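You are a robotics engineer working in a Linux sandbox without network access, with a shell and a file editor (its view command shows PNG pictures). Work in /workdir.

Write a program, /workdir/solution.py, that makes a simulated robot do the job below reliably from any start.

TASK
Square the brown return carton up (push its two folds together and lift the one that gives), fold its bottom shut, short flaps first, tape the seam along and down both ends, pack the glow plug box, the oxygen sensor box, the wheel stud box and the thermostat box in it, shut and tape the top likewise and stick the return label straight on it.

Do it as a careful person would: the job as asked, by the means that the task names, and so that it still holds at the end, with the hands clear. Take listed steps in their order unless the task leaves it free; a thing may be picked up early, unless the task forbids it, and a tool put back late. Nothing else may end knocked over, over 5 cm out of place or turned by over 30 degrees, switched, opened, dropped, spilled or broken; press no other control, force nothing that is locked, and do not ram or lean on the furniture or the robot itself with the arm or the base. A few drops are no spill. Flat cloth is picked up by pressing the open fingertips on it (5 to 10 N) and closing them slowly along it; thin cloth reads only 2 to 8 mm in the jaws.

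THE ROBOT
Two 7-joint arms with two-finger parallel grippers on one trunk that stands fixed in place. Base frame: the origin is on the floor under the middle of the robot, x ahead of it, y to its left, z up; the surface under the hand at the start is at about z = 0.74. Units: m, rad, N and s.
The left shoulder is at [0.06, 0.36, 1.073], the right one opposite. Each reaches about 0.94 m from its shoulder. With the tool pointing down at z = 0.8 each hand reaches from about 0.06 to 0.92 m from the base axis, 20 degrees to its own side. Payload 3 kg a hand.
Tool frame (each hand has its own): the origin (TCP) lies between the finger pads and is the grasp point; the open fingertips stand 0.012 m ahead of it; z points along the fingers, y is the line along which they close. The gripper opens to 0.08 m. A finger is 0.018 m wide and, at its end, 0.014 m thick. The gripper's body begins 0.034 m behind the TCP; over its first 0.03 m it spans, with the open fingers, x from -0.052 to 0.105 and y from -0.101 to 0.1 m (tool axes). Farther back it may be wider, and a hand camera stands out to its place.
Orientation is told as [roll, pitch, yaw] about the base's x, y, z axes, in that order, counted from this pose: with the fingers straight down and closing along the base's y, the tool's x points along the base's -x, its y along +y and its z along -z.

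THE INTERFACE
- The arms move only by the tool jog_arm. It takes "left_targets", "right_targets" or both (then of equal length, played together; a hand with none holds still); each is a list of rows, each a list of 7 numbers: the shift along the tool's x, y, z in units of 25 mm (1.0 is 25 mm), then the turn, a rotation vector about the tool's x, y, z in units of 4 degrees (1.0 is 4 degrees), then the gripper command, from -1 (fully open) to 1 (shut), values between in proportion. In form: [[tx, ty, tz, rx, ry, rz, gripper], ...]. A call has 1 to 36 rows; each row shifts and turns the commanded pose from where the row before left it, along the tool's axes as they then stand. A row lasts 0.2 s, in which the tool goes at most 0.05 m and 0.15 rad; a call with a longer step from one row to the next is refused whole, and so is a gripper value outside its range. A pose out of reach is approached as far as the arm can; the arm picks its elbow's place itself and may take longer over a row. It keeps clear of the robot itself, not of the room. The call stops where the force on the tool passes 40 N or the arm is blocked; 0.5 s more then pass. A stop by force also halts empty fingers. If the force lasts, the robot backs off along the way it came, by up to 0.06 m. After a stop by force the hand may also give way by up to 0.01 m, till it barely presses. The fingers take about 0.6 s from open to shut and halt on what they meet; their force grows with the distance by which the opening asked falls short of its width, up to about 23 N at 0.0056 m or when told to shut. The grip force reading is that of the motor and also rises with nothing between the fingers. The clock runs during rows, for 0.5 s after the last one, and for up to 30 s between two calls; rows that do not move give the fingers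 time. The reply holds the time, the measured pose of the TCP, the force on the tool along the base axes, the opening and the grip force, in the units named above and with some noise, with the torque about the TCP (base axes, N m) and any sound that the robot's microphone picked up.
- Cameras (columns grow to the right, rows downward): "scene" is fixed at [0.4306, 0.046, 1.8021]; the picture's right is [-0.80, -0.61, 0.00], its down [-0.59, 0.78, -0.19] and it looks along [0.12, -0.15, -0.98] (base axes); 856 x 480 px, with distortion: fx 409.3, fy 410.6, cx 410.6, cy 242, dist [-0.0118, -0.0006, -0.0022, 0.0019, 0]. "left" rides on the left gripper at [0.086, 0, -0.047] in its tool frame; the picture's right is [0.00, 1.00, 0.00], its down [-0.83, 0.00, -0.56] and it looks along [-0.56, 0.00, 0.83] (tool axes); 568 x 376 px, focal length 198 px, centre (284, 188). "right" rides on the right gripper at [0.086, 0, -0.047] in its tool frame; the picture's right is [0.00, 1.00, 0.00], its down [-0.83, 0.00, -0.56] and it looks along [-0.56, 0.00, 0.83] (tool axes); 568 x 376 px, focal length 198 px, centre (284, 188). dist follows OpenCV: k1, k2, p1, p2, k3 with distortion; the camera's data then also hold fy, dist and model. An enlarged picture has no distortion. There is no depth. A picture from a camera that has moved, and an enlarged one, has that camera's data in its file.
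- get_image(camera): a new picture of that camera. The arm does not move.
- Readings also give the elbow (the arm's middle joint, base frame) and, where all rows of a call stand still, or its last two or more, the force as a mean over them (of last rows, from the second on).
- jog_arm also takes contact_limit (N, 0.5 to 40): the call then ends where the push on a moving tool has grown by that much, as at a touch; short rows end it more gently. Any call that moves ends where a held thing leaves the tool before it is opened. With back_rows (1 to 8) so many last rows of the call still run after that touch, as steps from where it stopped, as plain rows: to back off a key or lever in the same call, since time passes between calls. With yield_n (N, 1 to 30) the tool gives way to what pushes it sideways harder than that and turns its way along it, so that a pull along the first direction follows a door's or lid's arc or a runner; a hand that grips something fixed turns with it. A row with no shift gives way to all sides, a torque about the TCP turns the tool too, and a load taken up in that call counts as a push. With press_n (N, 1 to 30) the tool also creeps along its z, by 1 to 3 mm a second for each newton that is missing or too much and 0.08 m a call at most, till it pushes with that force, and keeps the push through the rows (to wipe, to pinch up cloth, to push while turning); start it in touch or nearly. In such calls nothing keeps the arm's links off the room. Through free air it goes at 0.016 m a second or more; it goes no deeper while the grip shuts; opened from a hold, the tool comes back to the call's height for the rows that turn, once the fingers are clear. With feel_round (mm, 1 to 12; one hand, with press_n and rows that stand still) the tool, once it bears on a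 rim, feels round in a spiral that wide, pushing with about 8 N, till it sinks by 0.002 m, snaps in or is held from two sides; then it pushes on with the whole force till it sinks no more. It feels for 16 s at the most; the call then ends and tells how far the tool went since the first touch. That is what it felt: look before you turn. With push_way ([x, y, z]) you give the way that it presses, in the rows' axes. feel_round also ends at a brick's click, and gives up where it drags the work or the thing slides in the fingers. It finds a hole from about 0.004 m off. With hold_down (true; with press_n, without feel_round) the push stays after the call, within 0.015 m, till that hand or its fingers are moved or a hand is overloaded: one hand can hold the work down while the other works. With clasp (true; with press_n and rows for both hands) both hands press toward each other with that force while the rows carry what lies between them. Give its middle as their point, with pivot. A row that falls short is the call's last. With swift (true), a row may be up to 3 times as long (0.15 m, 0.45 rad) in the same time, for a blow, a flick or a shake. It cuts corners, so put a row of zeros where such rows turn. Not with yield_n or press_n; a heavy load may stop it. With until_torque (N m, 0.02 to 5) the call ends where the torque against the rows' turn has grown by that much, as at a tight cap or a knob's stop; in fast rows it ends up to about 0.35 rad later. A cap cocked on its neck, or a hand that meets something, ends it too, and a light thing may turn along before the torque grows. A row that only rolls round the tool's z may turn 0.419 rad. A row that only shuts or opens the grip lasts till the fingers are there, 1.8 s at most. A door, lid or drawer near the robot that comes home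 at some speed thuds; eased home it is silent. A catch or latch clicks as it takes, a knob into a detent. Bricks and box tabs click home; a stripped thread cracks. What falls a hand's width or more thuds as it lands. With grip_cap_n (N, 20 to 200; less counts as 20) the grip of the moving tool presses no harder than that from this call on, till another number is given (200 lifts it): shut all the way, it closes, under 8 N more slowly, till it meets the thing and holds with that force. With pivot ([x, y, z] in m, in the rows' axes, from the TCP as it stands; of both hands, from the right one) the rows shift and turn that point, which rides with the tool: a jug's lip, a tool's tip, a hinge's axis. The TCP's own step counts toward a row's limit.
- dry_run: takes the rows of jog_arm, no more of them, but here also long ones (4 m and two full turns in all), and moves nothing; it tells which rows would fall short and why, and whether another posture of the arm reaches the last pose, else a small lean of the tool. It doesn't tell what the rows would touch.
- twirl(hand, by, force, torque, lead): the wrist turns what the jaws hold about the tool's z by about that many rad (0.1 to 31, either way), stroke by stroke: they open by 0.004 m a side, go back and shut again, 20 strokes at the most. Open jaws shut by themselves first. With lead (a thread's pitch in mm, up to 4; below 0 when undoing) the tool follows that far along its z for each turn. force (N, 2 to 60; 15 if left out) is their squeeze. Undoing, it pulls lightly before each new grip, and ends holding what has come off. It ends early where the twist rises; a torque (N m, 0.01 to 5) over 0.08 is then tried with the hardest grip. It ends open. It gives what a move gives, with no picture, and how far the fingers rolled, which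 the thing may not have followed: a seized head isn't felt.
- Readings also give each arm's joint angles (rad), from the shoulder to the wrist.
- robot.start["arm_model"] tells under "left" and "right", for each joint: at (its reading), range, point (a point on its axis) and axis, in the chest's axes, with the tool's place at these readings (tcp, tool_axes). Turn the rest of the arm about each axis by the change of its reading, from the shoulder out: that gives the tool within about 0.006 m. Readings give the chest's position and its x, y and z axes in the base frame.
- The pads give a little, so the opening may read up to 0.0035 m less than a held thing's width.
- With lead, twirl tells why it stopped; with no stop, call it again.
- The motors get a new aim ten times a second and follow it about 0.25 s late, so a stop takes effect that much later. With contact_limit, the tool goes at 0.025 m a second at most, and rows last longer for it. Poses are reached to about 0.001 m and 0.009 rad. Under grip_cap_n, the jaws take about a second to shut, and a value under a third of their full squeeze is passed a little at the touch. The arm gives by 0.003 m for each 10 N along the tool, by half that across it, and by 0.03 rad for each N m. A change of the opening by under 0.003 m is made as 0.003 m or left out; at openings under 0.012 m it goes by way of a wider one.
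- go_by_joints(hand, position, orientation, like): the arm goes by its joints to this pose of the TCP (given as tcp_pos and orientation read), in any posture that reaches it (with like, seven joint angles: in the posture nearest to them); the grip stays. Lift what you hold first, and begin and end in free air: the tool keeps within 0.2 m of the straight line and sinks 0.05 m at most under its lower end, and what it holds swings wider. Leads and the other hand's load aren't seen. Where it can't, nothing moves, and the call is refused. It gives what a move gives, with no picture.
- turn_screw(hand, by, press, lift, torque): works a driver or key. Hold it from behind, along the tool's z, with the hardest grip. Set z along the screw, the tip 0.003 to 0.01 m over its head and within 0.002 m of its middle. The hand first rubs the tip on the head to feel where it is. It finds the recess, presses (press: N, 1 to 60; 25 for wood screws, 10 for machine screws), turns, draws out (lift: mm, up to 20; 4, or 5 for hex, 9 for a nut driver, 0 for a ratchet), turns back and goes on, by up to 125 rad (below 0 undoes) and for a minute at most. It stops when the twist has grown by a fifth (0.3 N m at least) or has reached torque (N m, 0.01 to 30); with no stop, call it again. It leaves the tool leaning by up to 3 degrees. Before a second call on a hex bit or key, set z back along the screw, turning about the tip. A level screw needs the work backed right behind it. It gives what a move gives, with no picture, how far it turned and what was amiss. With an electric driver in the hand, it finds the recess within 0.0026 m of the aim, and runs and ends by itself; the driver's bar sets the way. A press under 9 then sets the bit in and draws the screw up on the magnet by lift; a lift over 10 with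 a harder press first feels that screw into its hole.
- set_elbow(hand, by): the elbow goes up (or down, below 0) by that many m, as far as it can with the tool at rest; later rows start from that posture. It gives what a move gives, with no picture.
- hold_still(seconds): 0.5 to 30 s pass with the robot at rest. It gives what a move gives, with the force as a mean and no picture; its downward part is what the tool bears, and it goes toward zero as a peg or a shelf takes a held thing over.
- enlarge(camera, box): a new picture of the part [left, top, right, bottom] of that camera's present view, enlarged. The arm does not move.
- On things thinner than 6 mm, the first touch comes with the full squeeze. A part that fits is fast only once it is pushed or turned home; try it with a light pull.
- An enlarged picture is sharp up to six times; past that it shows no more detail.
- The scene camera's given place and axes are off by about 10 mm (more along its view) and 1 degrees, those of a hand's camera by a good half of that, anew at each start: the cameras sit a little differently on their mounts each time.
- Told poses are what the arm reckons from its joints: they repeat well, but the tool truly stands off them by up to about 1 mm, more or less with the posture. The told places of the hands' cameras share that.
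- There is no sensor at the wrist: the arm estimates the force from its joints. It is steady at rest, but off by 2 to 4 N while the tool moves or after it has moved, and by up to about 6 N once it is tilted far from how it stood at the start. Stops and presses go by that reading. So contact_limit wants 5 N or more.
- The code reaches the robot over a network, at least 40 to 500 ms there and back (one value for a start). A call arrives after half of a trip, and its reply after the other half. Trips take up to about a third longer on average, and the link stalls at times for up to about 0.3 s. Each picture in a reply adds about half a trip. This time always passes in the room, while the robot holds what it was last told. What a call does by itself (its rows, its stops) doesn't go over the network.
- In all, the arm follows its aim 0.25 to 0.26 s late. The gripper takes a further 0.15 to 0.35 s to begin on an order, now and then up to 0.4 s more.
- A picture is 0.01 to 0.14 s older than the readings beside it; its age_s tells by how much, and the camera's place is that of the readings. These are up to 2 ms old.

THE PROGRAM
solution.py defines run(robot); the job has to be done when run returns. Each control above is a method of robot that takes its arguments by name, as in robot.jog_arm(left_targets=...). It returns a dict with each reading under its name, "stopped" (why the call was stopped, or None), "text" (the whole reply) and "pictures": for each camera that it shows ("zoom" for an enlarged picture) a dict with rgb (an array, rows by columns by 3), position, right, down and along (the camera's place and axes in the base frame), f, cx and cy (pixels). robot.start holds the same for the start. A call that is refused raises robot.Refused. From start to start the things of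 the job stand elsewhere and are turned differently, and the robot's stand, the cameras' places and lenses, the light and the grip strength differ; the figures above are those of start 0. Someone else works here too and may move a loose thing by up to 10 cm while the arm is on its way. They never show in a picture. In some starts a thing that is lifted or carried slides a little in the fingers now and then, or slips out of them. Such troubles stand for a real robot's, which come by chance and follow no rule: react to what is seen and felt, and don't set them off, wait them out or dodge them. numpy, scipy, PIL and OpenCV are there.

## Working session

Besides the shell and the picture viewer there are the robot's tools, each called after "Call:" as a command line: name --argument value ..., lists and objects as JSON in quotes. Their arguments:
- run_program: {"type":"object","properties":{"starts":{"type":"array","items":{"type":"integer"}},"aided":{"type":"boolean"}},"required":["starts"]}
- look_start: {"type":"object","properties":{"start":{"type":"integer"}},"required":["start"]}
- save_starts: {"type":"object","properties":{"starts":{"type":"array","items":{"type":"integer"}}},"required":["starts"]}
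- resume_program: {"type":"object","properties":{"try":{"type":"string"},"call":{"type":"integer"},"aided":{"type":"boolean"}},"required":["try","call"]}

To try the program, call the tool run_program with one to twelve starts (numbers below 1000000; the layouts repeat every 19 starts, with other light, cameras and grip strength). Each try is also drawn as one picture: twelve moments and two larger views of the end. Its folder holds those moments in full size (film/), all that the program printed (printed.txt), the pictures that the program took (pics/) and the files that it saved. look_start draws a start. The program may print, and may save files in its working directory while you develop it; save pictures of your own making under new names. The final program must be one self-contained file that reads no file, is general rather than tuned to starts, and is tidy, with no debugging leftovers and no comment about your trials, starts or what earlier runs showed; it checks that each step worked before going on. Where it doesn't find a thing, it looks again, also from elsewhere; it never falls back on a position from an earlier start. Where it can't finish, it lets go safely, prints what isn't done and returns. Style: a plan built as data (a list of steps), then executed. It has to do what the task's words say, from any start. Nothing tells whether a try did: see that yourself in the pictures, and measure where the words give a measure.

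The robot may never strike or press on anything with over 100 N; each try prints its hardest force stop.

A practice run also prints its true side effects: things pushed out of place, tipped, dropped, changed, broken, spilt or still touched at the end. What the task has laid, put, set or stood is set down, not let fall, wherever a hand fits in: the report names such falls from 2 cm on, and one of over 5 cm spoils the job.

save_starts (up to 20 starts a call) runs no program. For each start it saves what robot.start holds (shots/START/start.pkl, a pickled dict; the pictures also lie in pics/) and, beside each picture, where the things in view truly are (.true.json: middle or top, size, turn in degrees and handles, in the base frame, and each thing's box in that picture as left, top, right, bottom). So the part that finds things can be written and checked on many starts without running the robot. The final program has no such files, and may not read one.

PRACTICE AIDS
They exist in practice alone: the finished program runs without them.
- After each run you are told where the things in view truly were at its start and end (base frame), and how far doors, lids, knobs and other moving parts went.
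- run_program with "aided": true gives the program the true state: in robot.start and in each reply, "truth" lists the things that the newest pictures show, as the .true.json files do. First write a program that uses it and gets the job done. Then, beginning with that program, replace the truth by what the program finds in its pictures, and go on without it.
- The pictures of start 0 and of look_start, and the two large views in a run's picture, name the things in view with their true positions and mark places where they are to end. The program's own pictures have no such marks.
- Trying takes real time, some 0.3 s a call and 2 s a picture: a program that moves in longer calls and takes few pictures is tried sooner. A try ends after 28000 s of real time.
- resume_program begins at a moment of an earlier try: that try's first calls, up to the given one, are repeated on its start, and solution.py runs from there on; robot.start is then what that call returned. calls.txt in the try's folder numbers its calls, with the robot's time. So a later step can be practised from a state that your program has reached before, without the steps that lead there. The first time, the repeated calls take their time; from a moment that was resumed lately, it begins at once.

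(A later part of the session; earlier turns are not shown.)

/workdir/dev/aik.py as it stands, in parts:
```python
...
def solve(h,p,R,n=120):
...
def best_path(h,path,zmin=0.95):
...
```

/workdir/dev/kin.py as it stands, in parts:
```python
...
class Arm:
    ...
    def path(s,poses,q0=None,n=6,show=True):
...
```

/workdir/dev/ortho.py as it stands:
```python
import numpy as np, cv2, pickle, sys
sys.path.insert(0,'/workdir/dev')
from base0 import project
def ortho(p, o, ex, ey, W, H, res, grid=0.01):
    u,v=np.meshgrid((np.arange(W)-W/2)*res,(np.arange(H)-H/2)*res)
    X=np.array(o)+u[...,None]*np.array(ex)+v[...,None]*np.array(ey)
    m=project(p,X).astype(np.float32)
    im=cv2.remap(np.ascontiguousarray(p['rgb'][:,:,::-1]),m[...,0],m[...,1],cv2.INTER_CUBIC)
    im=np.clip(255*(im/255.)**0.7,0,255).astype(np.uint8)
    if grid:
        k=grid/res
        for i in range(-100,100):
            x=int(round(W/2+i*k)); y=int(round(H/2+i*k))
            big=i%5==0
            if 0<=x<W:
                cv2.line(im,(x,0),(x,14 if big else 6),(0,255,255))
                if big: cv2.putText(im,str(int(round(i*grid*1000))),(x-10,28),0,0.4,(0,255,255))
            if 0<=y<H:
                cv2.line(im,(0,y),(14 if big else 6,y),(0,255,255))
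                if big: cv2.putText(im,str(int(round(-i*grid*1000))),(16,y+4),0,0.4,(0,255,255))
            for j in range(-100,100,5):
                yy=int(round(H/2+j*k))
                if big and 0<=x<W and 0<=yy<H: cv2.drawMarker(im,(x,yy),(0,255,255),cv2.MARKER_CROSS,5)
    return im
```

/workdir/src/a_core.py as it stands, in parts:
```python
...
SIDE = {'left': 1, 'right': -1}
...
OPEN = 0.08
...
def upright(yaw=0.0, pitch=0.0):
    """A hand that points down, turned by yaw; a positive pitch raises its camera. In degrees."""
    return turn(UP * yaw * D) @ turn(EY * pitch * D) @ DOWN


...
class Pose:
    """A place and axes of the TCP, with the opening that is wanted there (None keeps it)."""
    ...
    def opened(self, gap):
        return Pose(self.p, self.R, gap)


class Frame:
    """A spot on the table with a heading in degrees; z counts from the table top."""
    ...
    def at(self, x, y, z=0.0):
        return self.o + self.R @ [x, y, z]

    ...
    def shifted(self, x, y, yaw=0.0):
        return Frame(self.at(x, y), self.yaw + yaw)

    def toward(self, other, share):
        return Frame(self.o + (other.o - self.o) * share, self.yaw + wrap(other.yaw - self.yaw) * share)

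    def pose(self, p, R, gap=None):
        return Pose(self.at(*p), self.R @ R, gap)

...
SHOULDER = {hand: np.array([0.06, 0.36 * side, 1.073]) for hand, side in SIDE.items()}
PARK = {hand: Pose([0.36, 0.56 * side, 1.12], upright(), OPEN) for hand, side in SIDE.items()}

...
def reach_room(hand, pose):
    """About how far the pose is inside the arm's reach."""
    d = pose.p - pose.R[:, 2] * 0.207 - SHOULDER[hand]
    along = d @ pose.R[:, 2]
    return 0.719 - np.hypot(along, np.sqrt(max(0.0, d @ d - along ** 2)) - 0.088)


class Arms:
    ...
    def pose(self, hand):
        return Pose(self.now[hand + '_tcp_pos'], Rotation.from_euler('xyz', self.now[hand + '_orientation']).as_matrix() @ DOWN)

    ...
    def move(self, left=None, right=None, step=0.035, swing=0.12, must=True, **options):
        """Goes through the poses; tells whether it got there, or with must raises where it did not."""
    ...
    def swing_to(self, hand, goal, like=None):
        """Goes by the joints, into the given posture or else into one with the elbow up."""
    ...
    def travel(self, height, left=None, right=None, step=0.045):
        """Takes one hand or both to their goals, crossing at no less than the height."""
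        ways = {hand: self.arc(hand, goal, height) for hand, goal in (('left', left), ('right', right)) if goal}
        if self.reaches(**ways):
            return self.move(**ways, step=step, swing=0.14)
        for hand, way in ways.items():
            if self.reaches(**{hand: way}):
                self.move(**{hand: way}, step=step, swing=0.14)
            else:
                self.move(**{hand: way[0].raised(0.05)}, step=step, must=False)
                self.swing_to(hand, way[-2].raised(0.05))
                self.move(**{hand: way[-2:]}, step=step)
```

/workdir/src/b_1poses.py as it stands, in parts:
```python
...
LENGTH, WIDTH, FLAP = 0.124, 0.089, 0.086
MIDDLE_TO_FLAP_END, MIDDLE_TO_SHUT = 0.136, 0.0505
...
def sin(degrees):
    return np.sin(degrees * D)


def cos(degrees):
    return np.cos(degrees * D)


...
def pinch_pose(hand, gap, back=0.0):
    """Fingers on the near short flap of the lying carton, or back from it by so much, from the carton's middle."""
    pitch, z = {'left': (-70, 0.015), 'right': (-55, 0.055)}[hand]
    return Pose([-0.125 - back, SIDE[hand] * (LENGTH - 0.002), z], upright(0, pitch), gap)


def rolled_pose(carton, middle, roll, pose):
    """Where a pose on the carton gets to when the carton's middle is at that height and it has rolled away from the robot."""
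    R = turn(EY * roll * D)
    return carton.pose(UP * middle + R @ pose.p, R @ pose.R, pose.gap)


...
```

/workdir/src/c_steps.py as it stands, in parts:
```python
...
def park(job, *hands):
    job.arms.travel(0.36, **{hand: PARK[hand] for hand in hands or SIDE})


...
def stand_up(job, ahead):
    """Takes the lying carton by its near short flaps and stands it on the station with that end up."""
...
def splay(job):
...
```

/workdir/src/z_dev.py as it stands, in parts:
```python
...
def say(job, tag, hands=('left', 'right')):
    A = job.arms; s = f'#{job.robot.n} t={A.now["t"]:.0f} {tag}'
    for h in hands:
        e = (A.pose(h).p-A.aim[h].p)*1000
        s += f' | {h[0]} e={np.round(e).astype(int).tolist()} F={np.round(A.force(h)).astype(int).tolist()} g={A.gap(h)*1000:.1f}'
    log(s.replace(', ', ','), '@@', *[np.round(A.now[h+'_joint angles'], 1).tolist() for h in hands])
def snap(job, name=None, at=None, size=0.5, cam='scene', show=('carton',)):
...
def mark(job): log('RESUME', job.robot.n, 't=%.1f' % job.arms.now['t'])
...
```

View /workdir/start0/pics/000_scene.png

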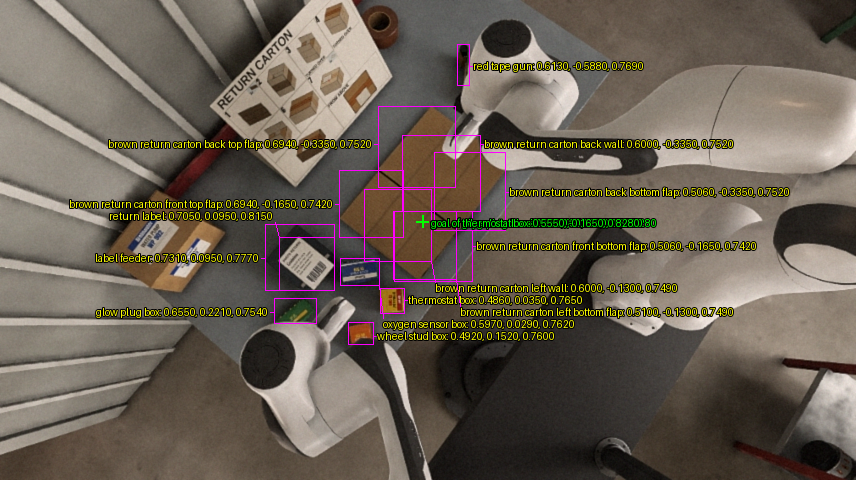

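```bash
cd /workdir && ls runs | tail -5; ./dev/L -v | cut -c1-260; cat src/t1.py; cat src/t3.py; cat dev/R; ls dev; cat runs/054*/calls.txt | tail -30
```

```text
050_start12
051_start12
052_start12
053_start12
054_start12
#5 t=287 clasp | l e=[-1,1,-3] F=[-1,0,-1] g=29.9 | r e=[-1,-1,-1] F=[-1,4,-3] g=29.9 @@ [0.6, 0.5, -0.1, 2.3, 2.3, 1.3, -3.4] [2.0, -0.9, -2.3, 2.0, 0.7, 1.3, -3.0]
#6   S  bbf=90 carton=[-87,-1,136]/-83/90 fbf=90 lbf=90 lw=91 rbf=90
#7 t=288 clasp | l e=[-1,6,-3] F=[-4,11,2] g=29.6 | r e=[1,-5,0] F=[2,-5,-4] g=30.3 @@ [0.6, 0.5, -0.1, 2.3, 2.2, 1.3, -3.4] [2.0, -0.9, -2.3, 2.0, 0.7, 1.3, -3.0]
#8   S  bbf=90 carton=[-87,0,137]/-83/90 fbf=90 lbf=90 lw=91 rbf=90
#9 t=294 rolled | l e=[0,6,-2] F=[-2,6,5] g=30.6 | r e=[1,-6,-1] F=[1,-4,-3] g=30.3 @@ [0.4, 0.7, 0.0, 1.9, 2.0, 1.3, -1.7] [2.4, -1.1, -2.4, 1.6, 0.7, 1.5, -1.3]
#10   S  btf=3 carton=[35,0,182]/-81/176 fbf=90 lw=91
#11 t=295 down | l e=[1,5,0] F=[-2,5,7] g=30.9 | r e=[1,-6,-1] F=[2,-2,-5] g=30.3 @@ [0.4, 0.7, 0.0, 1.9, 2.0, 1.3, -1.7] [2.3, -1.1, -2.4, 1.6, 0.6, 1.5, -1.3]
#14   S  carton=[6,0,175]/-80/180 fbf=90 lw=91
RESUME 14 t=297.8
#19 t=308 pinch | l e=[-2,2,-2] F=[-2,-1,-2] g=3.1 | r e=[0,0,-1] F=[-1,1,-1] g=3.4 @@ [2.2, 1.5, -1.2, 2.2, 0.2, 0.2, 1.6] [1.8, 0.9, -1.4, 2.7, 2.7, 0.8, -2.0]
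#20   S  carton=[6,-1,175]/-80/180 fbf=90 lw=91
#21   !jog_arm left hand out of reach, approached as far as the arm can: row 21 (row 21: the arm would meet the other arm; short by 0.005 m and 0.052 rad)
e(hand, 0.0) for hand in SIDE}, WIDTH, ahead, job.station)
    ~~~~~~~~~~~~^^^^^^^^^^^^^^^^^^^^^^^^^^^^^^^^^^^^^^^^^^^^^^^^^^^^^^^^^^^^^^^^^^^^^^^^^^^^^^^^
  File "solution.py", line 438, in quarter_roll
    job.arms.move(**both(lambda hand, angle: at(hand, angle, 0.004), range(0, 91, 15)), step=0.012, swing=0.07)
    ~~~~~~~~~~~~~^^^^^^^^^^^^^^^^^^^^^^^^^^^^^^^^^^^^^^^^^^^^^^^^^^^^^^^^^^^^^^^^^^^^^^^^^^^^^^^^^^^^^^^^^^^^^^
  File "solution.py", line 185, in move
    raise Trouble('a move was cut short: ' + why)
<run_path>.Trouble: a move was cut short: left hand out of reach, approached as far as the arm can: row 21 (row 21: the arm would meet the other arm; short by 0.005 m and 0.052 rad)

END 21
offset 136 (054_start12)
def tframe(job, name, dyaw=0):
    t = job.robot.truth[name]; return Frame(t['centre'], t['yaw']+dyaw)
def tblocks(job, but=None):
    return [Block(tframe(job, n), job.robot.truth[n]['size']) for n in [*BOXES, 'label feeder'] if n != but and n in job.robot.truth]
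def shift_box(job, name, xy, yaw=0):
    for k in range(3):
        try: return shift_box1(job, name, xy, yaw)
        except Trouble as e:
            log('retry', e); job.arms.move(left=job.arms.aim['left'].opened(OPEN)); snap(job, show=('box',), cam='left')
def shift_box1(job, name, xy, yaw=0):
    A = job.arms; f = tframe(job, name); size = BOXES[name]; h = size[2]
    opts = [f.pose([0, 0, h-0.005], upright(a), OPEN) for a in (0, 90, 180, 270) if size[1 if a % 180 == 0 else 0] < 0.07]
    opts = [g for g in opts if wrist_room('left', g) > 20]
    g = max(opts, key=lambda g: min(0.03, clearance([g], tblocks(job, name))) + wrist_room('left', g)*1e-5)
    log(name, 'room', clearance([g], tblocks(job, name)))
    A.travel(0.15, left=g.raised(0.06)); A.move(left=g, step=0.02); A.move(left=g.opened(0)); say(job,'grip',['left'])
    to = Pose([*xy, g.p[2]+0.001], upright(yaw), 0)
    A.travel(0.13, left=to.raised(0.02)); A.move(left=to, step=0.008); A.move(left=to.opened(OPEN)); lifted(job, 0.08, 'left')
def script(job):
    job.station = Frame([0.595, -0.175], 10)
    shift_box(job, 'wheel stud box', (0.56, 0.30)); shift_box(job, 'glow plug box', (0.68, 0.14))
    blank = tframe(job, 'carton', 90); goal = job.station.shifted(0.0, 0.04)
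    slide_blank(job, blank, goal); job.carton = goal; snap(job, show=('carton', 'box'))
    square_up(job, goal); snap(job)
    log('RESUME', job.robot.n)
    tumble(job, WIDTH, MIDDLE_TO_FLAP_END, (0, 0.015), -45)
    log('RESUME', job.robot.n)
    fold_short_flaps(job, 'bottom', 150, 10)
    fold_long_flaps(job, 'bottom')
    park(job, 'right')
    log('RESUME', job.robot.n)
def run(robot): dev_run(robot, script)
def script(job):
    A = job.arms; C = job.carton = Frame([0.595, -0.178], 7); rim = RIM['bottom']
    def rub(hand, n, t, p, R, tag, gap, edge=0.009, depth=0.005):
        n, t = np.array(n, float), np.array(t, float)
        def at(off, s): return C.tips(p + n*off + t*s + R[:, 0]*edge, R, gap)
        A.travel(0.0, **{hand: at(0.03, 0)}); A.move(**{hand: [at(0.01, 0), at(-depth, 0)]}, step=0.006)
        out = []
        for s in (0.010, -0.010):
            A.move(**{hand: at(-depth, s)}, step=0.006); f = C.R.T @ A.force(hand); e = C.R.T @ (A.pose(hand).p - A.aim[hand].p)*1000
            out.append(f'Ft={f@t:.1f} Fn={f@n:.1f} et={e@t:.1f} en={e@n:.1f}')
        log(tag, ' | '.join(out)); A.move(**{hand: at(0.03, 0)})
    A.travel(0.3, left=seam_pose(C, rim+0.02, 0.07, 20)); A.move(left=seam_pose(C, rim-0.014, 0.07, 20), step=0.006); say(job, 'pin')
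    A.travel(0.3, right=C.tips([-0.04, -0.09, rim+0.04], upright(90, -20), 0.024))
    rub('right', UP, EY, np.array([-0.04, -0.09, rim]), turn(EY*4*D) @ upright(90, -20), 'top -20 rolled', 0.024, -0.009)
    rub('right', UP, EY, np.array([-0.04, -0.09, rim+0.004]), turn(EY*20*D) @ upright(90, 0), 'top x20', 0.0, 0)
    A.move(right=C.tips([0, -0.2, rim+0.04], upright(90, -20), 0.024))
    for a, gap in ((42, 0.0), (25, 0.0), (25, 0.024), (8, 0.0), (8, 0.024), (0, 0.024)):
        rub('right', -EY, EX, np.array([0, -LENGTH, 0.15]), upright(90, a-90), f'right wall {a} {gap}', gap)
    snap(job)
#!/bin/bash
# print the call number offset of the newest run
d=$(ls -d /workdir/runs/*/ | tail -1); n=$(grep -c . $d/calls.txt); e=$(grep END $d/log.txt | cut -d' ' -f2); echo "offset $((n-e)) ($(basename $d))"
L
M
P
R
aik.py
base0.py
e1.py
e10.py
e11.py
e12.py
e13.py
e14.py
e15.py
e2.py
e3.py
e3b.py
e4.py
e5.py
e6.py
e7.py
e8.py
e9.py
fold.py
gun.py
kin.py
layouts.py
mont.py
ortho.py
s1.py
sq.py
tum.py
128 260.6 s dry_run
129 267.4 s jog_arm
130 269.6 s jog_arm
131 271.3 s jog_arm
132 272.5 s jog_arm
133 273.9 s jog_arm
134 274.0 s get_image
135 274.1 s dry_run
136 278.5 s jog_arm
137 279.6 s hold_still
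138 279.7 s dry_run
139 284.9 s jog_arm
140 285.9 s jog_arm
141 287.2 s jog_arm
142 287.3 s get_image
143 288.4 s jog_arm
144 288.5 s get_image
145 294.1 s jog_arm
146 294.2 s get_image
147 295.3 s jog_arm
148 296.6 s jog_arm
149 297.8 s jog_arm
150 297.9 s get_image
151 298.1 s dry_run
152 302.9 s jog_arm
153 305.5 s jog_arm
154 306.7 s jog_arm
155 308.3 s jog_arm
156 308.4 s get_image
157 313.2 s jog_arm
```

```bash
cd /workdir && python3 - <<'E'
import re
p='src/a_core.py'; s=open(p).read()
s=s.replace('''PARK = {hand''','''READY = {hand: Pose([0.54, 0.44 * side, 1.08], upright(), OPEN) for hand, side in SIDE.items()}
PARK = {hand''')
s+='''
    def straighten(self, *hands):
        """Brings the arms to where they wait, in their plain posture with the elbow up."""
        self.travel(0.33, **{hand: READY[hand].opened(self.aim[hand].gap) for hand in hands})
        for hand in hands:
            if np.abs(np.array(self.now[hand + '_joint angles'])[[2, 4]]).max() > 0.6:
                self.now = self.robot.set_elbow(hand=hand, by=0.3)
                self.swing_to(hand, READY[hand])
'''
s=s.replace("                self.move(**{hand: way[-2:]}, step=step)\n\n\n","                self.move(**{hand: way[-2:]}, step=step)\n\n")
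open(p,'w').write(s)
E
cat > src/t2.py <<'E'
def script(job):
    job.station = Frame([0.595, -0.175], 10); job.carton = job.station.shifted(0.03, 0)
    say(job, 'begin')
    job.arms.straighten('left', 'right'); say(job, 'straight')
    stand_up(job, MIDDLE_TO_SHUT); mark(job); say(job, 'stood')
    job.arms.straighten('left', 'right'); say(job, 'straight')
    splay(job); mark(job)
    park(job); snap(job, 'open', job.carton.at(0, 0, 0.1), 0.5)
E
cd src && ./B t2.py
```

```text
(no output)
```

Call:
resume_program --try "054_start12" --call 150 --aided true

```text
start 12: the program ran to its end; ended at 329 s after 12 calls; force stops 0; side effects: pr carton left top is still touched; pr carton right top is still touched; picture: runs/055_start12/film.png
truly, at the start (base frame, m): brown return carton middle [0.596, -0.26, 0.742], turned -98.0 degrees; glow plug box middle [0.579, 0.056, 0.754], turned -21.0 degrees; brown return carton inside top [0.552, -0.253, 0.828], turned -98.0 degrees; oxygen sensor box middle [0.533, 0.187, 0.762], turned 28.0 degrees; wheel stud box middle [0.679, -0.04, 0.76], turned 98.0 degrees; thermostat box middle [0.667, 0.234, 0.765], turned -20.0 degrees; return label middle [0.792, 0.004, 0.815], turned -116.0 degrees; brown return carton left wall middle [0.601, -0.225, 0.749], turned to 2.0 degrees (shut 90.0, open 0.0); brown return carton left bottom flap middle [0.512, -0.212, 0.749], turned to 0.0 degrees (shut 90.0, open 0.0); brown return carton front bottom flap middle [0.503, -0.246, 0.742], turned to 0.0 degrees (shut 90.0, open 0.0); brown return carton back wall middle [0.571, -0.428, 0.752], turned to 178.0 degrees (shut 90.0, open 0.0); brown return carton back bottom flap middle [0.479, -0.414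, 0.752], turned to 0.0 degrees (shut 90.0, open 0.0); brown return carton left top flap middle [0.69, -0.238, 0.749], turned to 0.0 degrees (shut 90.0, open 0.0); brown return carton front top flap middle [0.689, -0.274, 0.742], turned to 0.0 degrees (shut 90.0, open 0.0); brown return carton back top flap middle [0.664, -0.442, 0.752], turned to 0.0 degrees (shut 90.0, open 0.0); label feeder middle [0.815, -0.007, 0.777], turned -116.0 degrees
truly, at the end (base frame, m): brown return carton middle [0.709, -0.156, 0.86], turned -79.0 degrees; glow plug box middle [0.68, 0.139, 0.754], turned 0.0 degrees; brown return carton inside top [0.65, -0.168, 0.783], turned -79.0 degrees; oxygen sensor box middle [0.533, 0.187, 0.762], turned 28.0 degrees; wheel stud box middle [0.56, 0.299, 0.76], turned -90.0 degrees; thermostat box middle [0.667, 0.239, 0.765], turned -18.0 degrees; return label middle [0.792, 0.004, 0.815], turned -116.0 degrees; brown return carton left top flap middle [0.572, -0.056, 0.905], turned to -0.5 degrees (shut 90.0, open 0.0); brown return carton right top flap middle [0.618, -0.296, 0.907], turned to 0.3 degrees (shut 90.0, open 0.0); brown return carton front top flap middle [0.67, -0.163, 0.945], turned to 1.0 degrees (shut 90.0, open 0.0); brown return carton left wall middle [0.609, -0.05, 0.823], turned to 90.8 degrees (shut 90.0, open 0.0); brown return carton right wall middle [0.654, -0.289, 0.825], turned to 90.8 degrees (shut 90.0, open 0.0); brown return carton back top flap middle [0.516, -0.19, 0.874], turned to 1.2 degrees (shut 90.0, open 0.0); brown return carton right bottom flap middle [0.666, -0.243, 0.782], turned to 90.0 degrees (shut 90.0, open 0.0); brown return carton left bottom flap middle [0.635, -0.089, 0.78],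 turned to 90.0 degrees (shut 90.0, open 0.0); brown return carton back wall middle [0.554, -0.183, 0.788], turned to 89.2 degrees (shut 90.0, open 0.0)
truly, parts that move: brown return carton left wall turns from 90 (shut) to 0 (open) degrees: 2 at the start, 2 to 90.8 on the way, 90.8 at the end; brown return carton left bottom flap turns from 90 (shut) to 0 (open) degrees: 0 at the start, 0 to 90.4 on the way, 90 at the end; brown return carton front bottom flap turns from 90 (shut) to 0 (open) degrees: 0 at the start, 0 to 90.3 on the way, 90.3 at the end; brown return carton back wall turns from 90 (shut) to 0 (open) degrees: 178 at the start, 89.2 to 178 on the way, 89.2 at the end; brown return carton back bottom flap turns from 90 (shut) to 0 (open) degrees: 0 at the start, 0 to 90.3 on the way, 90.3 at the end; brown return carton left top flap turns from 90 (shut) to 0 (open) degrees: 0 at the start, -0.5 to 1.3 on the way, -0.5 at the end; brown return carton front top flap turns from 90 (shut) to 0 (open) degrees: 0 at the start, 0 to 1.2 on the way, 1 at the end; brown return carton back top flap turns from 90 (shut) to 0 (open) degrees: 0 at the start, 0 to 1.2 on the way, 1.2 at the end
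```

```bash
cd /workdir && ./dev/L -v | cut -c1-260; grep -h "pinch\|rolled" runs/04[3-6]*/log.txt | cut -c1-260
```

```text
#1 t=299 begin | l e=[0,0,0] F=[-1,-1,-2] g=29.9 | r e=[0,0,0] F=[2,6,-2] g=29.9 @@ [0.3, 0.5, -0.0, 2.1, 1.9, 1.3, -1.6] [2.3, -1.1, -2.4, 1.5, 0.6, 1.6, -1.2]
#4   !set_elbow right hand out of reach, approached as far as the arm can: row 1
#5 t=310 straight | l e=[0,0,-1] F=[0,-1,-1] g=29.9 | r e=[0,0,0] F=[-1,0,-2] g=29.9 @@ [-0.0, -0.2, -0.1, 2.3, -0.0, 1.1, -0.1] [-0.1, -0.2, -0.0, 2.3, -0.0, 1.1, -0.2]
#10 t=323 pinch | l e=[1,1,0] F=[-2,-1,-2] g=3.1 | r e=[1,0,0] F=[-1,2,-2] g=3.4 @@ [2.2, 1.4, -1.2, 2.2, -0.3, 0.2, 2.0] [-1.4, -0.7, 1.7, 2.7, 2.8, 0.7, -2.2]
#11   S  carton=[6,0,175]/-80/180 fbf=90 lw=91
#12   !jog_arm stopped in row 23 (left hand): the arm was blocked (arm near the other arm); the commanded pose is now the measured one
ob, {hand: pinch_pose(hand, 0.0) for hand in SIDE}, WIDTH, ahead, job.station)
    ~~~~~~~~~~~~^^^^^^^^^^^^^^^^^^^^^^^^^^^^^^^^^^^^^^^^^^^^^^^^^^^^^^^^^^^^^^^^^^^^^^^^^^^^^^^^
  File "solution.py", line 446, in quarter_roll
    job.arms.move(**both(lambda hand, angle: at(hand, angle, 0.004), range(0, 91, 15)), step=0.012, swing=0.07)
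    ~~~~~~~~~~~~~^^^^^^^^^^^^^^^^^^^^^^^^^^^^^^^^^^^^^^^^^^^^^^^^^^^^^^^^^^^^^^^^^^^^^^^^^^^^^^^^^^^^^^^^^^^^^^
  File "solution.py", line 186, in move
    raise Trouble('a move was cut short: ' + why)
<run_path>.Trouble: a move was cut short: stopped in row 23 (left hand): the arm was blocked (arm near the other arm); the commanded pose is now the measured one

END 12
offset 150 (055_start12)
#6 t=103 pinch | l e=[0,0,-1] F=[-1,-2,-1] g=3.4 | r e=[0,-1,0] F=[-2,2,-3] g=3.4 @@ [2.2, 1.3, -1.2, 2.0, -0.3, 0.4, 2.0] [-0.7, 0.0, 0.6, 2.7, 2.7, 0.5, -2.9]
#8 t=109 rolled | l e=[0,-1,0] F=[0,-2,2] g=3.4 | r e=[0,-1,1] F=[0,-4,-1] g=3.4 @@ [1.0, 0.7, -0.6, 1.3, 0.6, 1.6, 0.5] [-0.3, 0.8, 0.7, 1.1, -0.4, 1.9, 0.2]
```

```bash
cd /workdir && cat dev/aik.py; cat dev/kin.py | head -40; cat dev/layouts.py
```

```text
import numpy as np, sys
sys.path.insert(0,'/workdir/dev')
from base0 import *
exec(open('/workdir/dev/gun.py').read())
LO=np.array([-2.86,-1.73,-2.86,0.10,-2.86,-0.58,-3.65]); HI=np.array([2.86,1.73,2.86,3.04,2.86,3.12,2.08])
def RZ(a): c,s=np.cos(a),np.sin(a); o=np.zeros_like(a); return np.stack([np.stack([c,-s,o],-1),np.stack([s,c,o],-1),np.stack([o,o,o+1],-1)],-2)
def RY(a): c,s=np.cos(a),np.sin(a); o=np.zeros_like(a); return np.stack([np.stack([c,o,s],-1),np.stack([o,o+1,o],-1),np.stack([-s,o,c],-1)],-2)
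U=np.array([0.0825,0,0.316]); V=np.array([-0.0825,0,0.384])
def wrap(a,lo): return (a-lo)%(2*np.pi)+lo
def solve(h,p,R,n=120):
    q7=np.linspace(LO[6],HI[6],n); R6=R@RZ(-q7); w=p-R6@np.array([-0.088,0,0.207])-SHOULDER[h]
    c=((w*w).sum(1)-U@U-V@V)/(2*np.linalg.norm(U)*np.linalg.norm(V))
    q4=np.arccos(np.clip(c,-1,1))+np.arctan2(U[0],U[2])-np.arctan2(V[0],V[2])
    v4=RY(-q4)@U+V; v6=np.einsum('nji,nj->ni',R6,w); r=np.hypot(v6[:,0],v6[:,2]); ok=(abs(c)<1)&(abs(v4[:,2])<r); out=[]
    for s in (1,-1):
        q6=wrap(np.arctan2(-v6[:,0],v6[:,2])+s*np.arccos(np.clip(v4[:,2]/r,-1,1)),-1.87)
        v5=np.einsum('nij,nj->ni',RY(q6),v6); q5=wrap(np.arctan2(v4[:,1],v4[:,0])-np.arctan2(v5[:,1],v5[:,0]),-np.pi)
        R3=R6@RY(-q6)@RZ(-q5)@RY(-q4)
        for t in (1,-1):
            q2=t*np.arccos(np.clip(R3[:,2,2],-1,1)); q1=np.arctan2(t*R3[:,1,2],t*R3[:,0,2]); q3=np.arctan2(t*R3[:,2,1],-t*R3[:,2,0])
            out.append(np.column_stack([q1,q2,q3,q4,q5,q6,q7,SHOULDER[h]+R3@U,SHOULDER[h]+w])[ok])
    Q=np.vstack(out); m=np.minimum(Q[:,:7]-LO,HI-Q[:,:7]).min(1)
    return Q[m>0],m[m>0]
def dense(path,step=0.02,turn=0.08):
    out=[path[0][:2]]
    for a,b in zip(path,path[1:]):
        rv=Rot.from_matrix(a[1].T@b[1]).as_rotvec(); n=max(1,int(np.ceil(max(np.linalg.norm(b[0]-a[0])/step,np.linalg.norm(rv)/turn))))
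        out+=[(a[0]+(b[0]-a[0])*i/n,a[1]@Rot.from_rotvec(rv*i/n).as_matrix()) for i in range(1,n+1)]
    return out
def best_path(h,path,zmin=0.95):
    P=dense(path); layers=[]
    for p,R in P:
        Q,m=solve(h,p,R,240); k=Q[:,9]>zmin; Q,m=Q[k],m[k]
        if not len(Q): return None
        pen=0.02/(m+0.02)**2*0.05
        if not layers: cost=pen; back=None
        else:
            d=np.abs(Q[:,None,:7]-layers[-1][0][None,:,:7]); c=(d**2).sum(2)+np.where(d.max(2)>0.45,1e3,0)+layers[-1][2][None]
            back=c.argmin(1); cost=c.min(1)+pen
        layers.append((Q,m,cost,back))
    i=layers[-1][2].argmin(); tot=layers[-1][2][i]; out=[]
    for Q,m,cost,back in layers[::-1]:
        out.append(np.r_[Q[i],m[i]]); i=back[i] if back is not None else 0
    return tot,np.array(out[::-1])
def tape_path(C, top):
    d = C.R[:, 1]; G = lambda y, z, psi: gun_pose(C.p(0, y, z), d, psi)
    return [G(-0.16, top-0.04, -55), G(-0.135, top, -55), G(-0.12, top+0.012, 10), G(0, top+0.012, 10), G(0.12, top+0.012, 10),
            G(0.14, top+0.01, 45), G(0.14, top, 72), G(0.135, top-0.045, 72)]
if __name__=='__main__':
    np.set_printoptions(precision=2,suppress=True,linewidth=200)
    for xs in (0.5,0.58,0.66):
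      for ys in (-0.28,-0.18):
        for top in (0.1885,0.109):
            r=best_path('right',tape_path(Fr([xs,ys],0),top))
            if r is None: print(xs,ys,top,None); continue
            c,Q=r; print(xs,ys,top,'cost %.1f margin %.2f'%(c,Q[:,-1].min()),Q[0,:7],Q[len(Q)//2,:7],Q[-1,:7],'elbow',Q[0,7:10],Q[-1,7:10])
import numpy as np, pickle, sys
sys.path.insert(0,'/workdir/dev')
from base0 import *
S0=pickle.load(open('/workdir/shots/0/start.pkl','rb'))
M=S0['arm_model']
CH=np.array([0,0,1.0731])
def rod(a,t):
    K=np.array([[0,-a[2],a[1]],[a[2],0,-a[0]],[-a[1],a[0],0]])
    return np.eye(3)+np.sin(t)*K+(1-np.cos(t))*K@K
class Arm:
    def __init__(s,h):
        m=M[h]; s.at=np.array(m['at']); s.ax=np.array(m['axis']); s.ax/=np.linalg.norm(s.ax,axis=1)[:,None]
        s.pt=np.array(m['point'])+CH; s.rng=np.array(m['range']); s.tcp=np.array(m['tcp'])+CH; s.R=Rot.from_matrix(np.array(m['tool_axes']).T).as_matrix()
    def fk(s,q):
        R=np.eye(3); t=np.zeros(3); A=[];P=[]
        for i in range(7):
            a=R@s.ax[i]; p=R@s.pt[i]+t; A.append(a); P.append(p)
            Q=rod(a,q[i]-s.at[i]); R=Q@R; t=Q@(t-p)+p
        return R@s.tcp+t, R@s.R, np.array(A), np.array(P)
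    def ik(s,p,R,q0,it=60,home=0.05):
        q=np.array(q0,float); mid=s.at
        for k in range(it):
            x,Q,A,P=s.fk(q)
            e=np.r_[p-x,0.3*Rot.from_matrix(R@Q.T).as_rotvec()]
            J=np.vstack([np.cross(A,x-P).T,0.3*A.T])
            Ji=J.T@np.linalg.inv(J@J.T+1e-5*np.eye(6))
            lo=q-s.rng[:,0]; hi=s.rng[:,1]-q
            g=np.maximum(0,0.4-lo)-np.maximum(0,0.4-hi)+home*(mid-q)*np.array([1,1,1,0,0,0,0])
            dq=Ji@e+(np.eye(7)-Ji@J)@g*(0.5 if k<it-8 else 0)
            dq*=min(1,0.3/np.abs(dq).max()) if np.abs(dq).max()>0 else 1
            q=np.clip(q+dq,s.rng[:,0],s.rng[:,1])
        x,Q,A,P=s.fk(q)
        err=np.linalg.norm(p-x)+0.3*np.linalg.norm(Rot.from_matrix(R@Q.T).as_rotvec())
        return q,err,min((q-s.rng[:,0]).min(),(s.rng[:,1]-q).min()),P
    def path(s,poses,q0=None,n=6,show=True):
        q=s.at.copy() if q0 is None else np.array(q0); p0,R0_,_,_=s.fk(q); worst=0
        for w in poses:
            p,R=np.array(w[0],float),w[1]; rv=Rot.from_matrix(R0_.T@R).as_rotvec(); me=0
            for i in range(1,n+1):
                q,err,mar,P=s.ik(p0+(p-p0)*i/n,R0_@Rot.from_rotvec(rv*i/n).as_matrix(),q,it=14); me=max(me,err)
import json,glob,numpy as np,cv2,pickle,sys
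sys.path.insert(0,'/workdir/dev')
from ortho import ortho
tiles=[]; res=0.0036
for s in range(19):
    T={}
    for f in glob.glob(f'/workdir/shots/{s}/pics/*.true.json'):
        for t in json.load(open(f))['things']: T[t['name']]=t
    p=pickle.load(open(f'/workdir/shots/{s}/start.pkl','rb'))['pictures']['scene']
    W,H=390,260
    u,v=np.meshgrid(np.arange(W),np.arange(H)); X=np.stack([1.15-v*res,0.55-u*res,np.full(u.shape,0.74)],-1)
    d=X-p['position']; x=d@p['right']/(d@p['along']); y=d@p['down']/(d@p['along'])
    im=cv2.remap(p['rgb'][:,:,::-1],(p['cx']+p['f']*x).astype('f4'),(p['cy']+p.get('fy',p['f'])*y).astype('f4'),cv2.INTER_LINEAR)
    im=np.clip(im*1.5,0,255).astype(np.uint8).copy()
    def P(x,y): return (int((0.55-y)/res),int((1.15-x)/res))
    for x in (0.4,0.6,0.8):
        for y in (0.2,0,-0.2,-0.4,-0.6): cv2.circle(im,P(x,y),2,(255,0,255),-1)
    cv2.putText(im,str(s),(5,20),0,0.7,(0,255,255),2)
    tiles.append(im)
tiles.append(np.full_like(im,255))
cv2.imwrite('/workdir/view/a.png',np.vstack([np.hstack(tiles[i:i+5]) for i in range(0,20,5)]))
```

```bash
mkdir -p /workdir/off && cd /workdir && cat > off/lib.py <<'E'
import sys, glob, numpy as np
src=''.join(open(f).read()+'\n' for f in ['/workdir/src/a_core.py']+sorted(glob.glob('/workdir/src/b_*.py'))+sorted(glob.glob('/workdir/src/c_*.py')))
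exec(compile(src,'src','exec'))
sys.path.insert(0,'/workdir/dev')
import aik
np.set_printoptions(precision=2,suppress=True,linewidth=200)
def options(hand,pose,n=36):
    Q,m=aik.solve(hand,pose.p,pose.R,n); k=(Q[:,1]>=0)&(Q[:,9]>0.95); return np.c_[Q[k][:,:10],m[k]]
def best(hand,poses):
    return aik.best_path(hand,[(p.p,p.R) for p in poses])
E
cat > off/a1.py <<'E'
from lib import *
st=Frame([0.595,-0.175],10); C=st.shifted(0.03,0)
print(options('right',rolled_pose(C,WIDTH,0,pinch_pose('right',0)),120))
for h in ('right','left'):
    r=best(h,[rolled_pose(C.toward(st,a/90),WIDTH*cos(a)+MIDDLE_TO_SHUT*sin(a),a,pinch_pose(h,0)) for a in range(0,91,15)])
    print(h,r[0]); print(r[1][::3][:,[0,1,2,3,4,5,6,7,8,9,13]])
E
cd off && python3 a1.py
```

```text
[[ 1.56  0.35 -1.35  2.65  2.86  0.58 -2.59  0.14 -0.24  1.36  0.  ]
 [ 1.59  0.39 -1.37  2.65  2.84  0.59 -2.54  0.14 -0.22  1.36  0.02]
 [ 1.61  0.42 -1.38  2.65  2.83  0.6  -2.49  0.14 -0.21  1.35  0.03]
 [ 1.63  0.46 -1.38  2.66  2.82  0.61 -2.45  0.13 -0.2   1.35  0.04]
 [ 1.65  0.5  -1.39  2.66  2.81  0.63 -2.4   0.13 -0.19  1.34  0.05]
 [ 1.66  0.54 -1.39  2.67  2.79  0.64 -2.35  0.12 -0.18  1.34  0.07]
 [ 1.68  0.58 -1.4   2.67  2.78  0.65 -2.3   0.12 -0.17  1.33  0.08]
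 [ 1.69  0.62 -1.4   2.67  2.77  0.67 -2.25  0.12 -0.16  1.32  0.09]
 [ 1.71  0.67 -1.4   2.68  2.77  0.68 -2.21  0.11 -0.14  1.31  0.09]
 [ 1.72  0.71 -1.4   2.68  2.76  0.7  -2.16  0.11 -0.13  1.3   0.1 ]
 [ 1.74  0.75 -1.4   2.69  2.75  0.71 -2.11  0.1  -0.12  1.29  0.11]
 [ 1.75  0.8  -1.4   2.69  2.74  0.73 -2.06  0.1  -0.11  1.28  0.12]
 [ 1.76  0.84 -1.39  2.7   2.74  0.75 -2.01  0.09 -0.1   1.27  0.12]
 [ 1.78  0.89 -1.39  2.7   2.73  0.77 -1.96  0.09 -0.09  1.26  0.13]
 [ 1.79  0.93 -1.39  2.71  2.73  0.79 -1.92  0.08 -0.09  1.25  0.13]
 [ 1.8   0.98 -1.38  2.71  2.73  0.8  -1.87  0.08 -0.08  1.24  0.13]
 [ 1.81  1.03 -1.38  2.72  2.73  0.82 -1.82  0.07 -0.07  1.22  0.13]
 [ 1.83  1.08 -1.37  2.72  2.73  0.84 -1.77  0.07 -0.06  1.21  0.13]
 [ 1.84  1.13 -1.36  2.73  2.73  0.86 -1.72  0.06 -0.06  1.19  0.13]
 [ 1.85  1.18 -1.36  2.73  2.73  0.88 -1.68  0.05 -0.05  1.18  0.13]
 [ 1.87  1.23 -1.35  2.74  2.73  0.9  -1.63  0.05 -0.05  1.16  0.13]
 [ 1.88  1.28 -1.34  2.74  2.73  0.92 -1.58  0.04 -0.04  1.15  0.13]
 [ 1.89  1.33 -1.33  2.75  2.74  0.94 -1.53  0.04 -0.04  1.13  0.12]
 [ 1.91  1.38 -1.32  2.75  2.74  0.96 -1.48  0.03 -0.04  1.11  0.12]
 [ 1.92  1.43 -1.31  2.76  2.75  0.98 -1.44  0.03 -0.04  1.1   0.11]
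 [ 1.94  1.48 -1.29  2.76  2.76  1.   -1.39  0.02 -0.04  1.08  0.1 ]
 [ 1.96  1.54 -1.28  2.77  2.77  1.02 -1.34  0.01 -0.04  1.06  0.09]
 [ 1.98  1.59 -1.26  2.77  2.78  1.04 -1.29  0.01 -0.04  1.04  0.08]
 [ 1.99  1.64 -1.25  2.77  2.79  1.06 -1.24  0.   -0.04  1.02  0.07]
 [ 2.01  1.69 -1.23  2.78  2.8   1.08 -1.19 -0.   -0.05  1.01  0.04]
 [-1.85  1.71  1.21  2.74 -2.73  0.92  1.02  0.05 -0.68  1.    0.02]
 [-1.83  1.66  1.22  2.74 -2.73  0.9   1.07  0.05 -0.68  1.02  0.07]
 [-1.81  1.61  1.24  2.73 -2.73  0.88  1.12  0.06 -0.68  1.03  0.12]
 [-1.79  1.57  1.25  2.73 -2.73  0.86  1.17  0.07 -0.69  1.05  0.13]
 [-1.78  1.52  1.26  2.72 -2.73  0.84  1.21  0.07 -0.69  1.06  0.13]
 [-1.76  1.47  1.27  2.72 -2.73  0.82  1.26  0.08 -0.69  1.08  0.13]
 [-1.75  1.43  1.28  2.71 -2.73  0.8   1.31  0.08 -0.68  1.1   0.13]
 [-1.73  1.38  1.29  2.71 -2.73  0.78  1.36  0.09 -0.68  1.11  0.13]
 [-1.72  1.33  1.3   2.7  -2.74  0.76  1.41  0.09 -0.68  1.13  0.12]
 [-1.7   1.29  1.31  2.7  -2.74  0.74  1.45  0.1  -0.68  1.14  0.12]
 [-1.69  1.25  1.32  2.69 -2.75  0.73  1.5   0.1  -0.67  1.15  0.11]
 [-1.67  1.2   1.32  2.69 -2.75  0.71  1.55  0.11 -0.67  1.17  0.11]
 [-1.66  1.16  1.33  2.68 -2.76  0.69  1.6   0.11 -0.66  1.18  0.1 ]
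 [-1.65  1.12  1.33  2.68 -2.77  0.68  1.65  0.12 -0.66  1.19  0.09]
 [-1.64  1.08  1.34  2.67 -2.78  0.66  1.69  0.12 -0.65  1.21  0.08]
 [-1.62  1.04  1.34  2.67 -2.79  0.65  1.74  0.13 -0.65  1.22  0.07]
 [-1.61  1.    1.35  2.67 -2.8   0.64  1.79  0.13 -0.64  1.23  0.06]
 [-1.6   0.96  1.35  2.66 -2.81  0.62  1.84  0.13 -0.63  1.24  0.05]
 [-1.59  0.92  1.36  2.66 -2.82  0.61  1.89  0.14 -0.62  1.25  0.04]
 [-1.58  0.88  1.36  2.65 -2.83  0.6   1.94  0.14 -0.62  1.26  0.03]
 [-1.56  0.84  1.36  2.65 -2.85  0.59  1.98  0.14 -0.61  1.27  0.01]
 [-1.55  0.81  1.36  2.65 -2.86  0.58  2.03  0.15 -0.6   1.28  0.  ]]
right 0.7790929435856462
[[-1.3  -1.14  1.78  2.73  2.73  0.87 -1.71  0.06 -0.05  1.19  0.13]
 [-1.29 -1.05  1.64  2.67  2.27  0.79 -1.49  0.06 -0.07  1.23  0.37]
 [-1.32 -0.89  1.56  2.58  1.8   0.71 -1.25  0.08 -0.1   1.27  0.46]
 [-1.39 -0.89  1.51  2.47  1.42  0.85 -0.99  0.1  -0.11  1.27  0.57]
 [-1.52 -0.91  1.53  2.31  1.17  1.05 -0.82  0.13 -0.11  1.27  0.73]
 [-1.7  -1.03  1.58  2.09  1.07  1.32 -0.75  0.18 -0.1   1.24  0.7 ]
 [-1.89 -1.08  1.66  1.85  0.98  1.53 -0.68  0.23 -0.12  1.22  0.65]
 [-2.09 -1.15  1.76  1.56  0.9   1.74 -0.61  0.28 -0.14  1.19  0.58]
 [-2.33 -1.23  1.89  1.2   0.85  1.96 -0.51  0.33 -0.19  1.15  0.5 ]]
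left 0.43179896633102155
[[-2.26  1.54  1.18  2.22 -0.33  0.18 -1.52 -0.08  0.07  1.05  0.19]
 [-2.19  1.25  1.19  2.25 -0.34  0.16 -1.3  -0.06  0.06  1.14  0.48]
 [-2.12  1.01  1.19  2.24 -0.37  0.23 -1.08 -0.02  0.08  1.22  0.72]
 [-2.04  0.84  1.18  2.19 -0.45  0.36 -0.87  0.01  0.1   1.26  0.82]
 [-1.93  0.71  1.15  2.1  -0.49  0.54 -0.73  0.05  0.12  1.29  0.93]
 [-1.78  0.68  1.1   1.98 -0.59  0.76 -0.58  0.08  0.12  1.3   1.05]
 [-1.56  0.67  0.97  1.82 -0.62  0.97 -0.51  0.13  0.13  1.29  1.06]
 [-1.36  0.74  0.89  1.63 -0.71  1.22 -0.44  0.17  0.13  1.27  0.99]
 [-1.14  0.86  0.78  1.39 -0.77  1.46 -0.41  0.23  0.13  1.24  0.87]]
```

```bash
cd /workdir && cat > off/a1.py <<'E'
from lib import *
print('best margin in plain family (|q5|<1.5) at the start of the roll; right arm; reach room at the end')
for pitch,z in ((-55,0.055),(-55,0.0),(-45,0.0),(-45,0.05),(-35,0.03),(-35,-0.03)):
    print('pitch',pitch,z)
    for x in (0.56,0.60,0.64,0.68,0.72):
        row=[]
        for y in (-0.26,-0.2,-0.14,-0.08):
            C=Frame([x,y],10); g=Pose([-0.125,-0.122,z],upright(0,pitch),0)
            o=options('right',rolled_pose(C,WIDTH,0,g),120); o=o[(abs(o[:,4])<1.5)&(o[:,8]<-0.3)]
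            row.append('%.2f/%.2f'%(o[:,-1].max() if len(o) else -1, reach_room('right',rolled_pose(C.shifted(-0.03,0),MIDDLE_TO_FLAP_END,90,g))))
        print('  ',x,row)
E
cd off && python3 a1.py
```

```text
best margin in plain family (|q5|<1.5) at the start of the roll; right arm; reach room at the end
pitch -55 0.055
   0.56 ['-1.00/0.11', '-1.00/0.11', '-1.00/0.10', '-1.00/0.09']
   0.6 ['-1.00/0.07', '-1.00/0.07', '-1.00/0.06', '-1.00/0.05']
   0.64 ['-1.00/0.03', '-1.00/0.03', '-1.00/0.02', '-1.00/0.01']
   0.68 ['-1.00/-0.01', '-1.00/-0.01', '-1.00/-0.02', '-1.00/-0.03']
   0.72 ['-1.00/-0.05', '-1.00/-0.05', '-1.00/-0.06', '-1.00/-0.07']
pitch -55 0.0
   0.56 ['-1.00/0.16', '-1.00/0.16', '-1.00/0.15', '-1.00/0.14']
   0.6 ['-1.00/0.12', '-1.00/0.12', '-1.00/0.11', '-1.00/0.10']
   0.64 ['-1.00/0.09', '-1.00/0.08', '-1.00/0.08', '-1.00/0.06']
   0.68 ['-1.00/0.05', '-1.00/0.04', '-1.00/0.04', '-1.00/0.03']
   0.72 ['-1.00/0.01', '-1.00/0.01', '-1.00/-0.00', '-1.00/-0.01']
pitch -45 0.0
   0.56 ['-1.00/0.13', '-1.00/0.13', '-1.00/0.12', '-1.00/0.11']
   0.6 ['-1.00/0.09', '-1.00/0.09', '-1.00/0.08', '-1.00/0.07']
   0.64 ['-1.00/0.05', '-1.00/0.05', '-1.00/0.04', '-1.00/0.03']
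   0.68 ['-1.00/0.01', '-1.00/0.01', '-1.00/0.00', '-1.00/-0.01']
   0.72 ['-1.00/-0.03', '-1.00/-0.03', '-1.00/-0.04', '-1.00/-0.05']
pitch -45 0.05
   0.56 ['-1.00/0.08', '-1.00/0.08', '-1.00/0.07', '-1.00/0.06']
   0.6 ['-1.00/0.04', '-1.00/0.04', '-1.00/0.03', '-1.00/0.02']
   0.64 ['-1.00/0.00', '-1.00/0.00', '-1.00/-0.01', '-1.00/-0.02']
   0.68 ['-1.00/-0.04', '-1.00/-0.04', '-1.00/-0.05', '-1.00/-0.06']
   0.72 ['0.04/-0.07', '-1.00/-0.08', '-1.00/-0.09', '-1.00/-0.10']
pitch -35 0.03
   0.56 ['0.00/0.07', '-1.00/0.07', '-1.00/0.06', '-1.00/0.05']
   0.6 ['0.06/0.03', '0.01/0.03', '0.01/0.02', '0.03/0.01']
   0.64 ['0.13/-0.01', '0.08/-0.01', '0.08/-0.02', '0.10/-0.03']
   0.68 ['0.19/-0.05', '0.15/-0.05', '0.14/-0.06', '0.16/-0.07']
   0.72 ['0.25/-0.09', '0.22/-0.09', '0.21/-0.10', '0.23/-0.11']
pitch -35 -0.03
   0.56 ['-1.00/0.13', '-1.00/0.13', '-1.00/0.12', '-1.00/0.10']
   0.6 ['-1.00/0.09', '-1.00/0.09', '-1.00/0.08', '-1.00/0.07']
   0.64 ['-1.00/0.05', '-1.00/0.05', '-1.00/0.04', '-1.00/0.03']
   0.68 ['0.06/0.01', '0.01/0.01', '0.01/0.00', '0.02/-0.01']
   0.72 ['0.13/-0.03', '0.10/-0.03', '0.09/-0.04', '0.11/-0.05']
```

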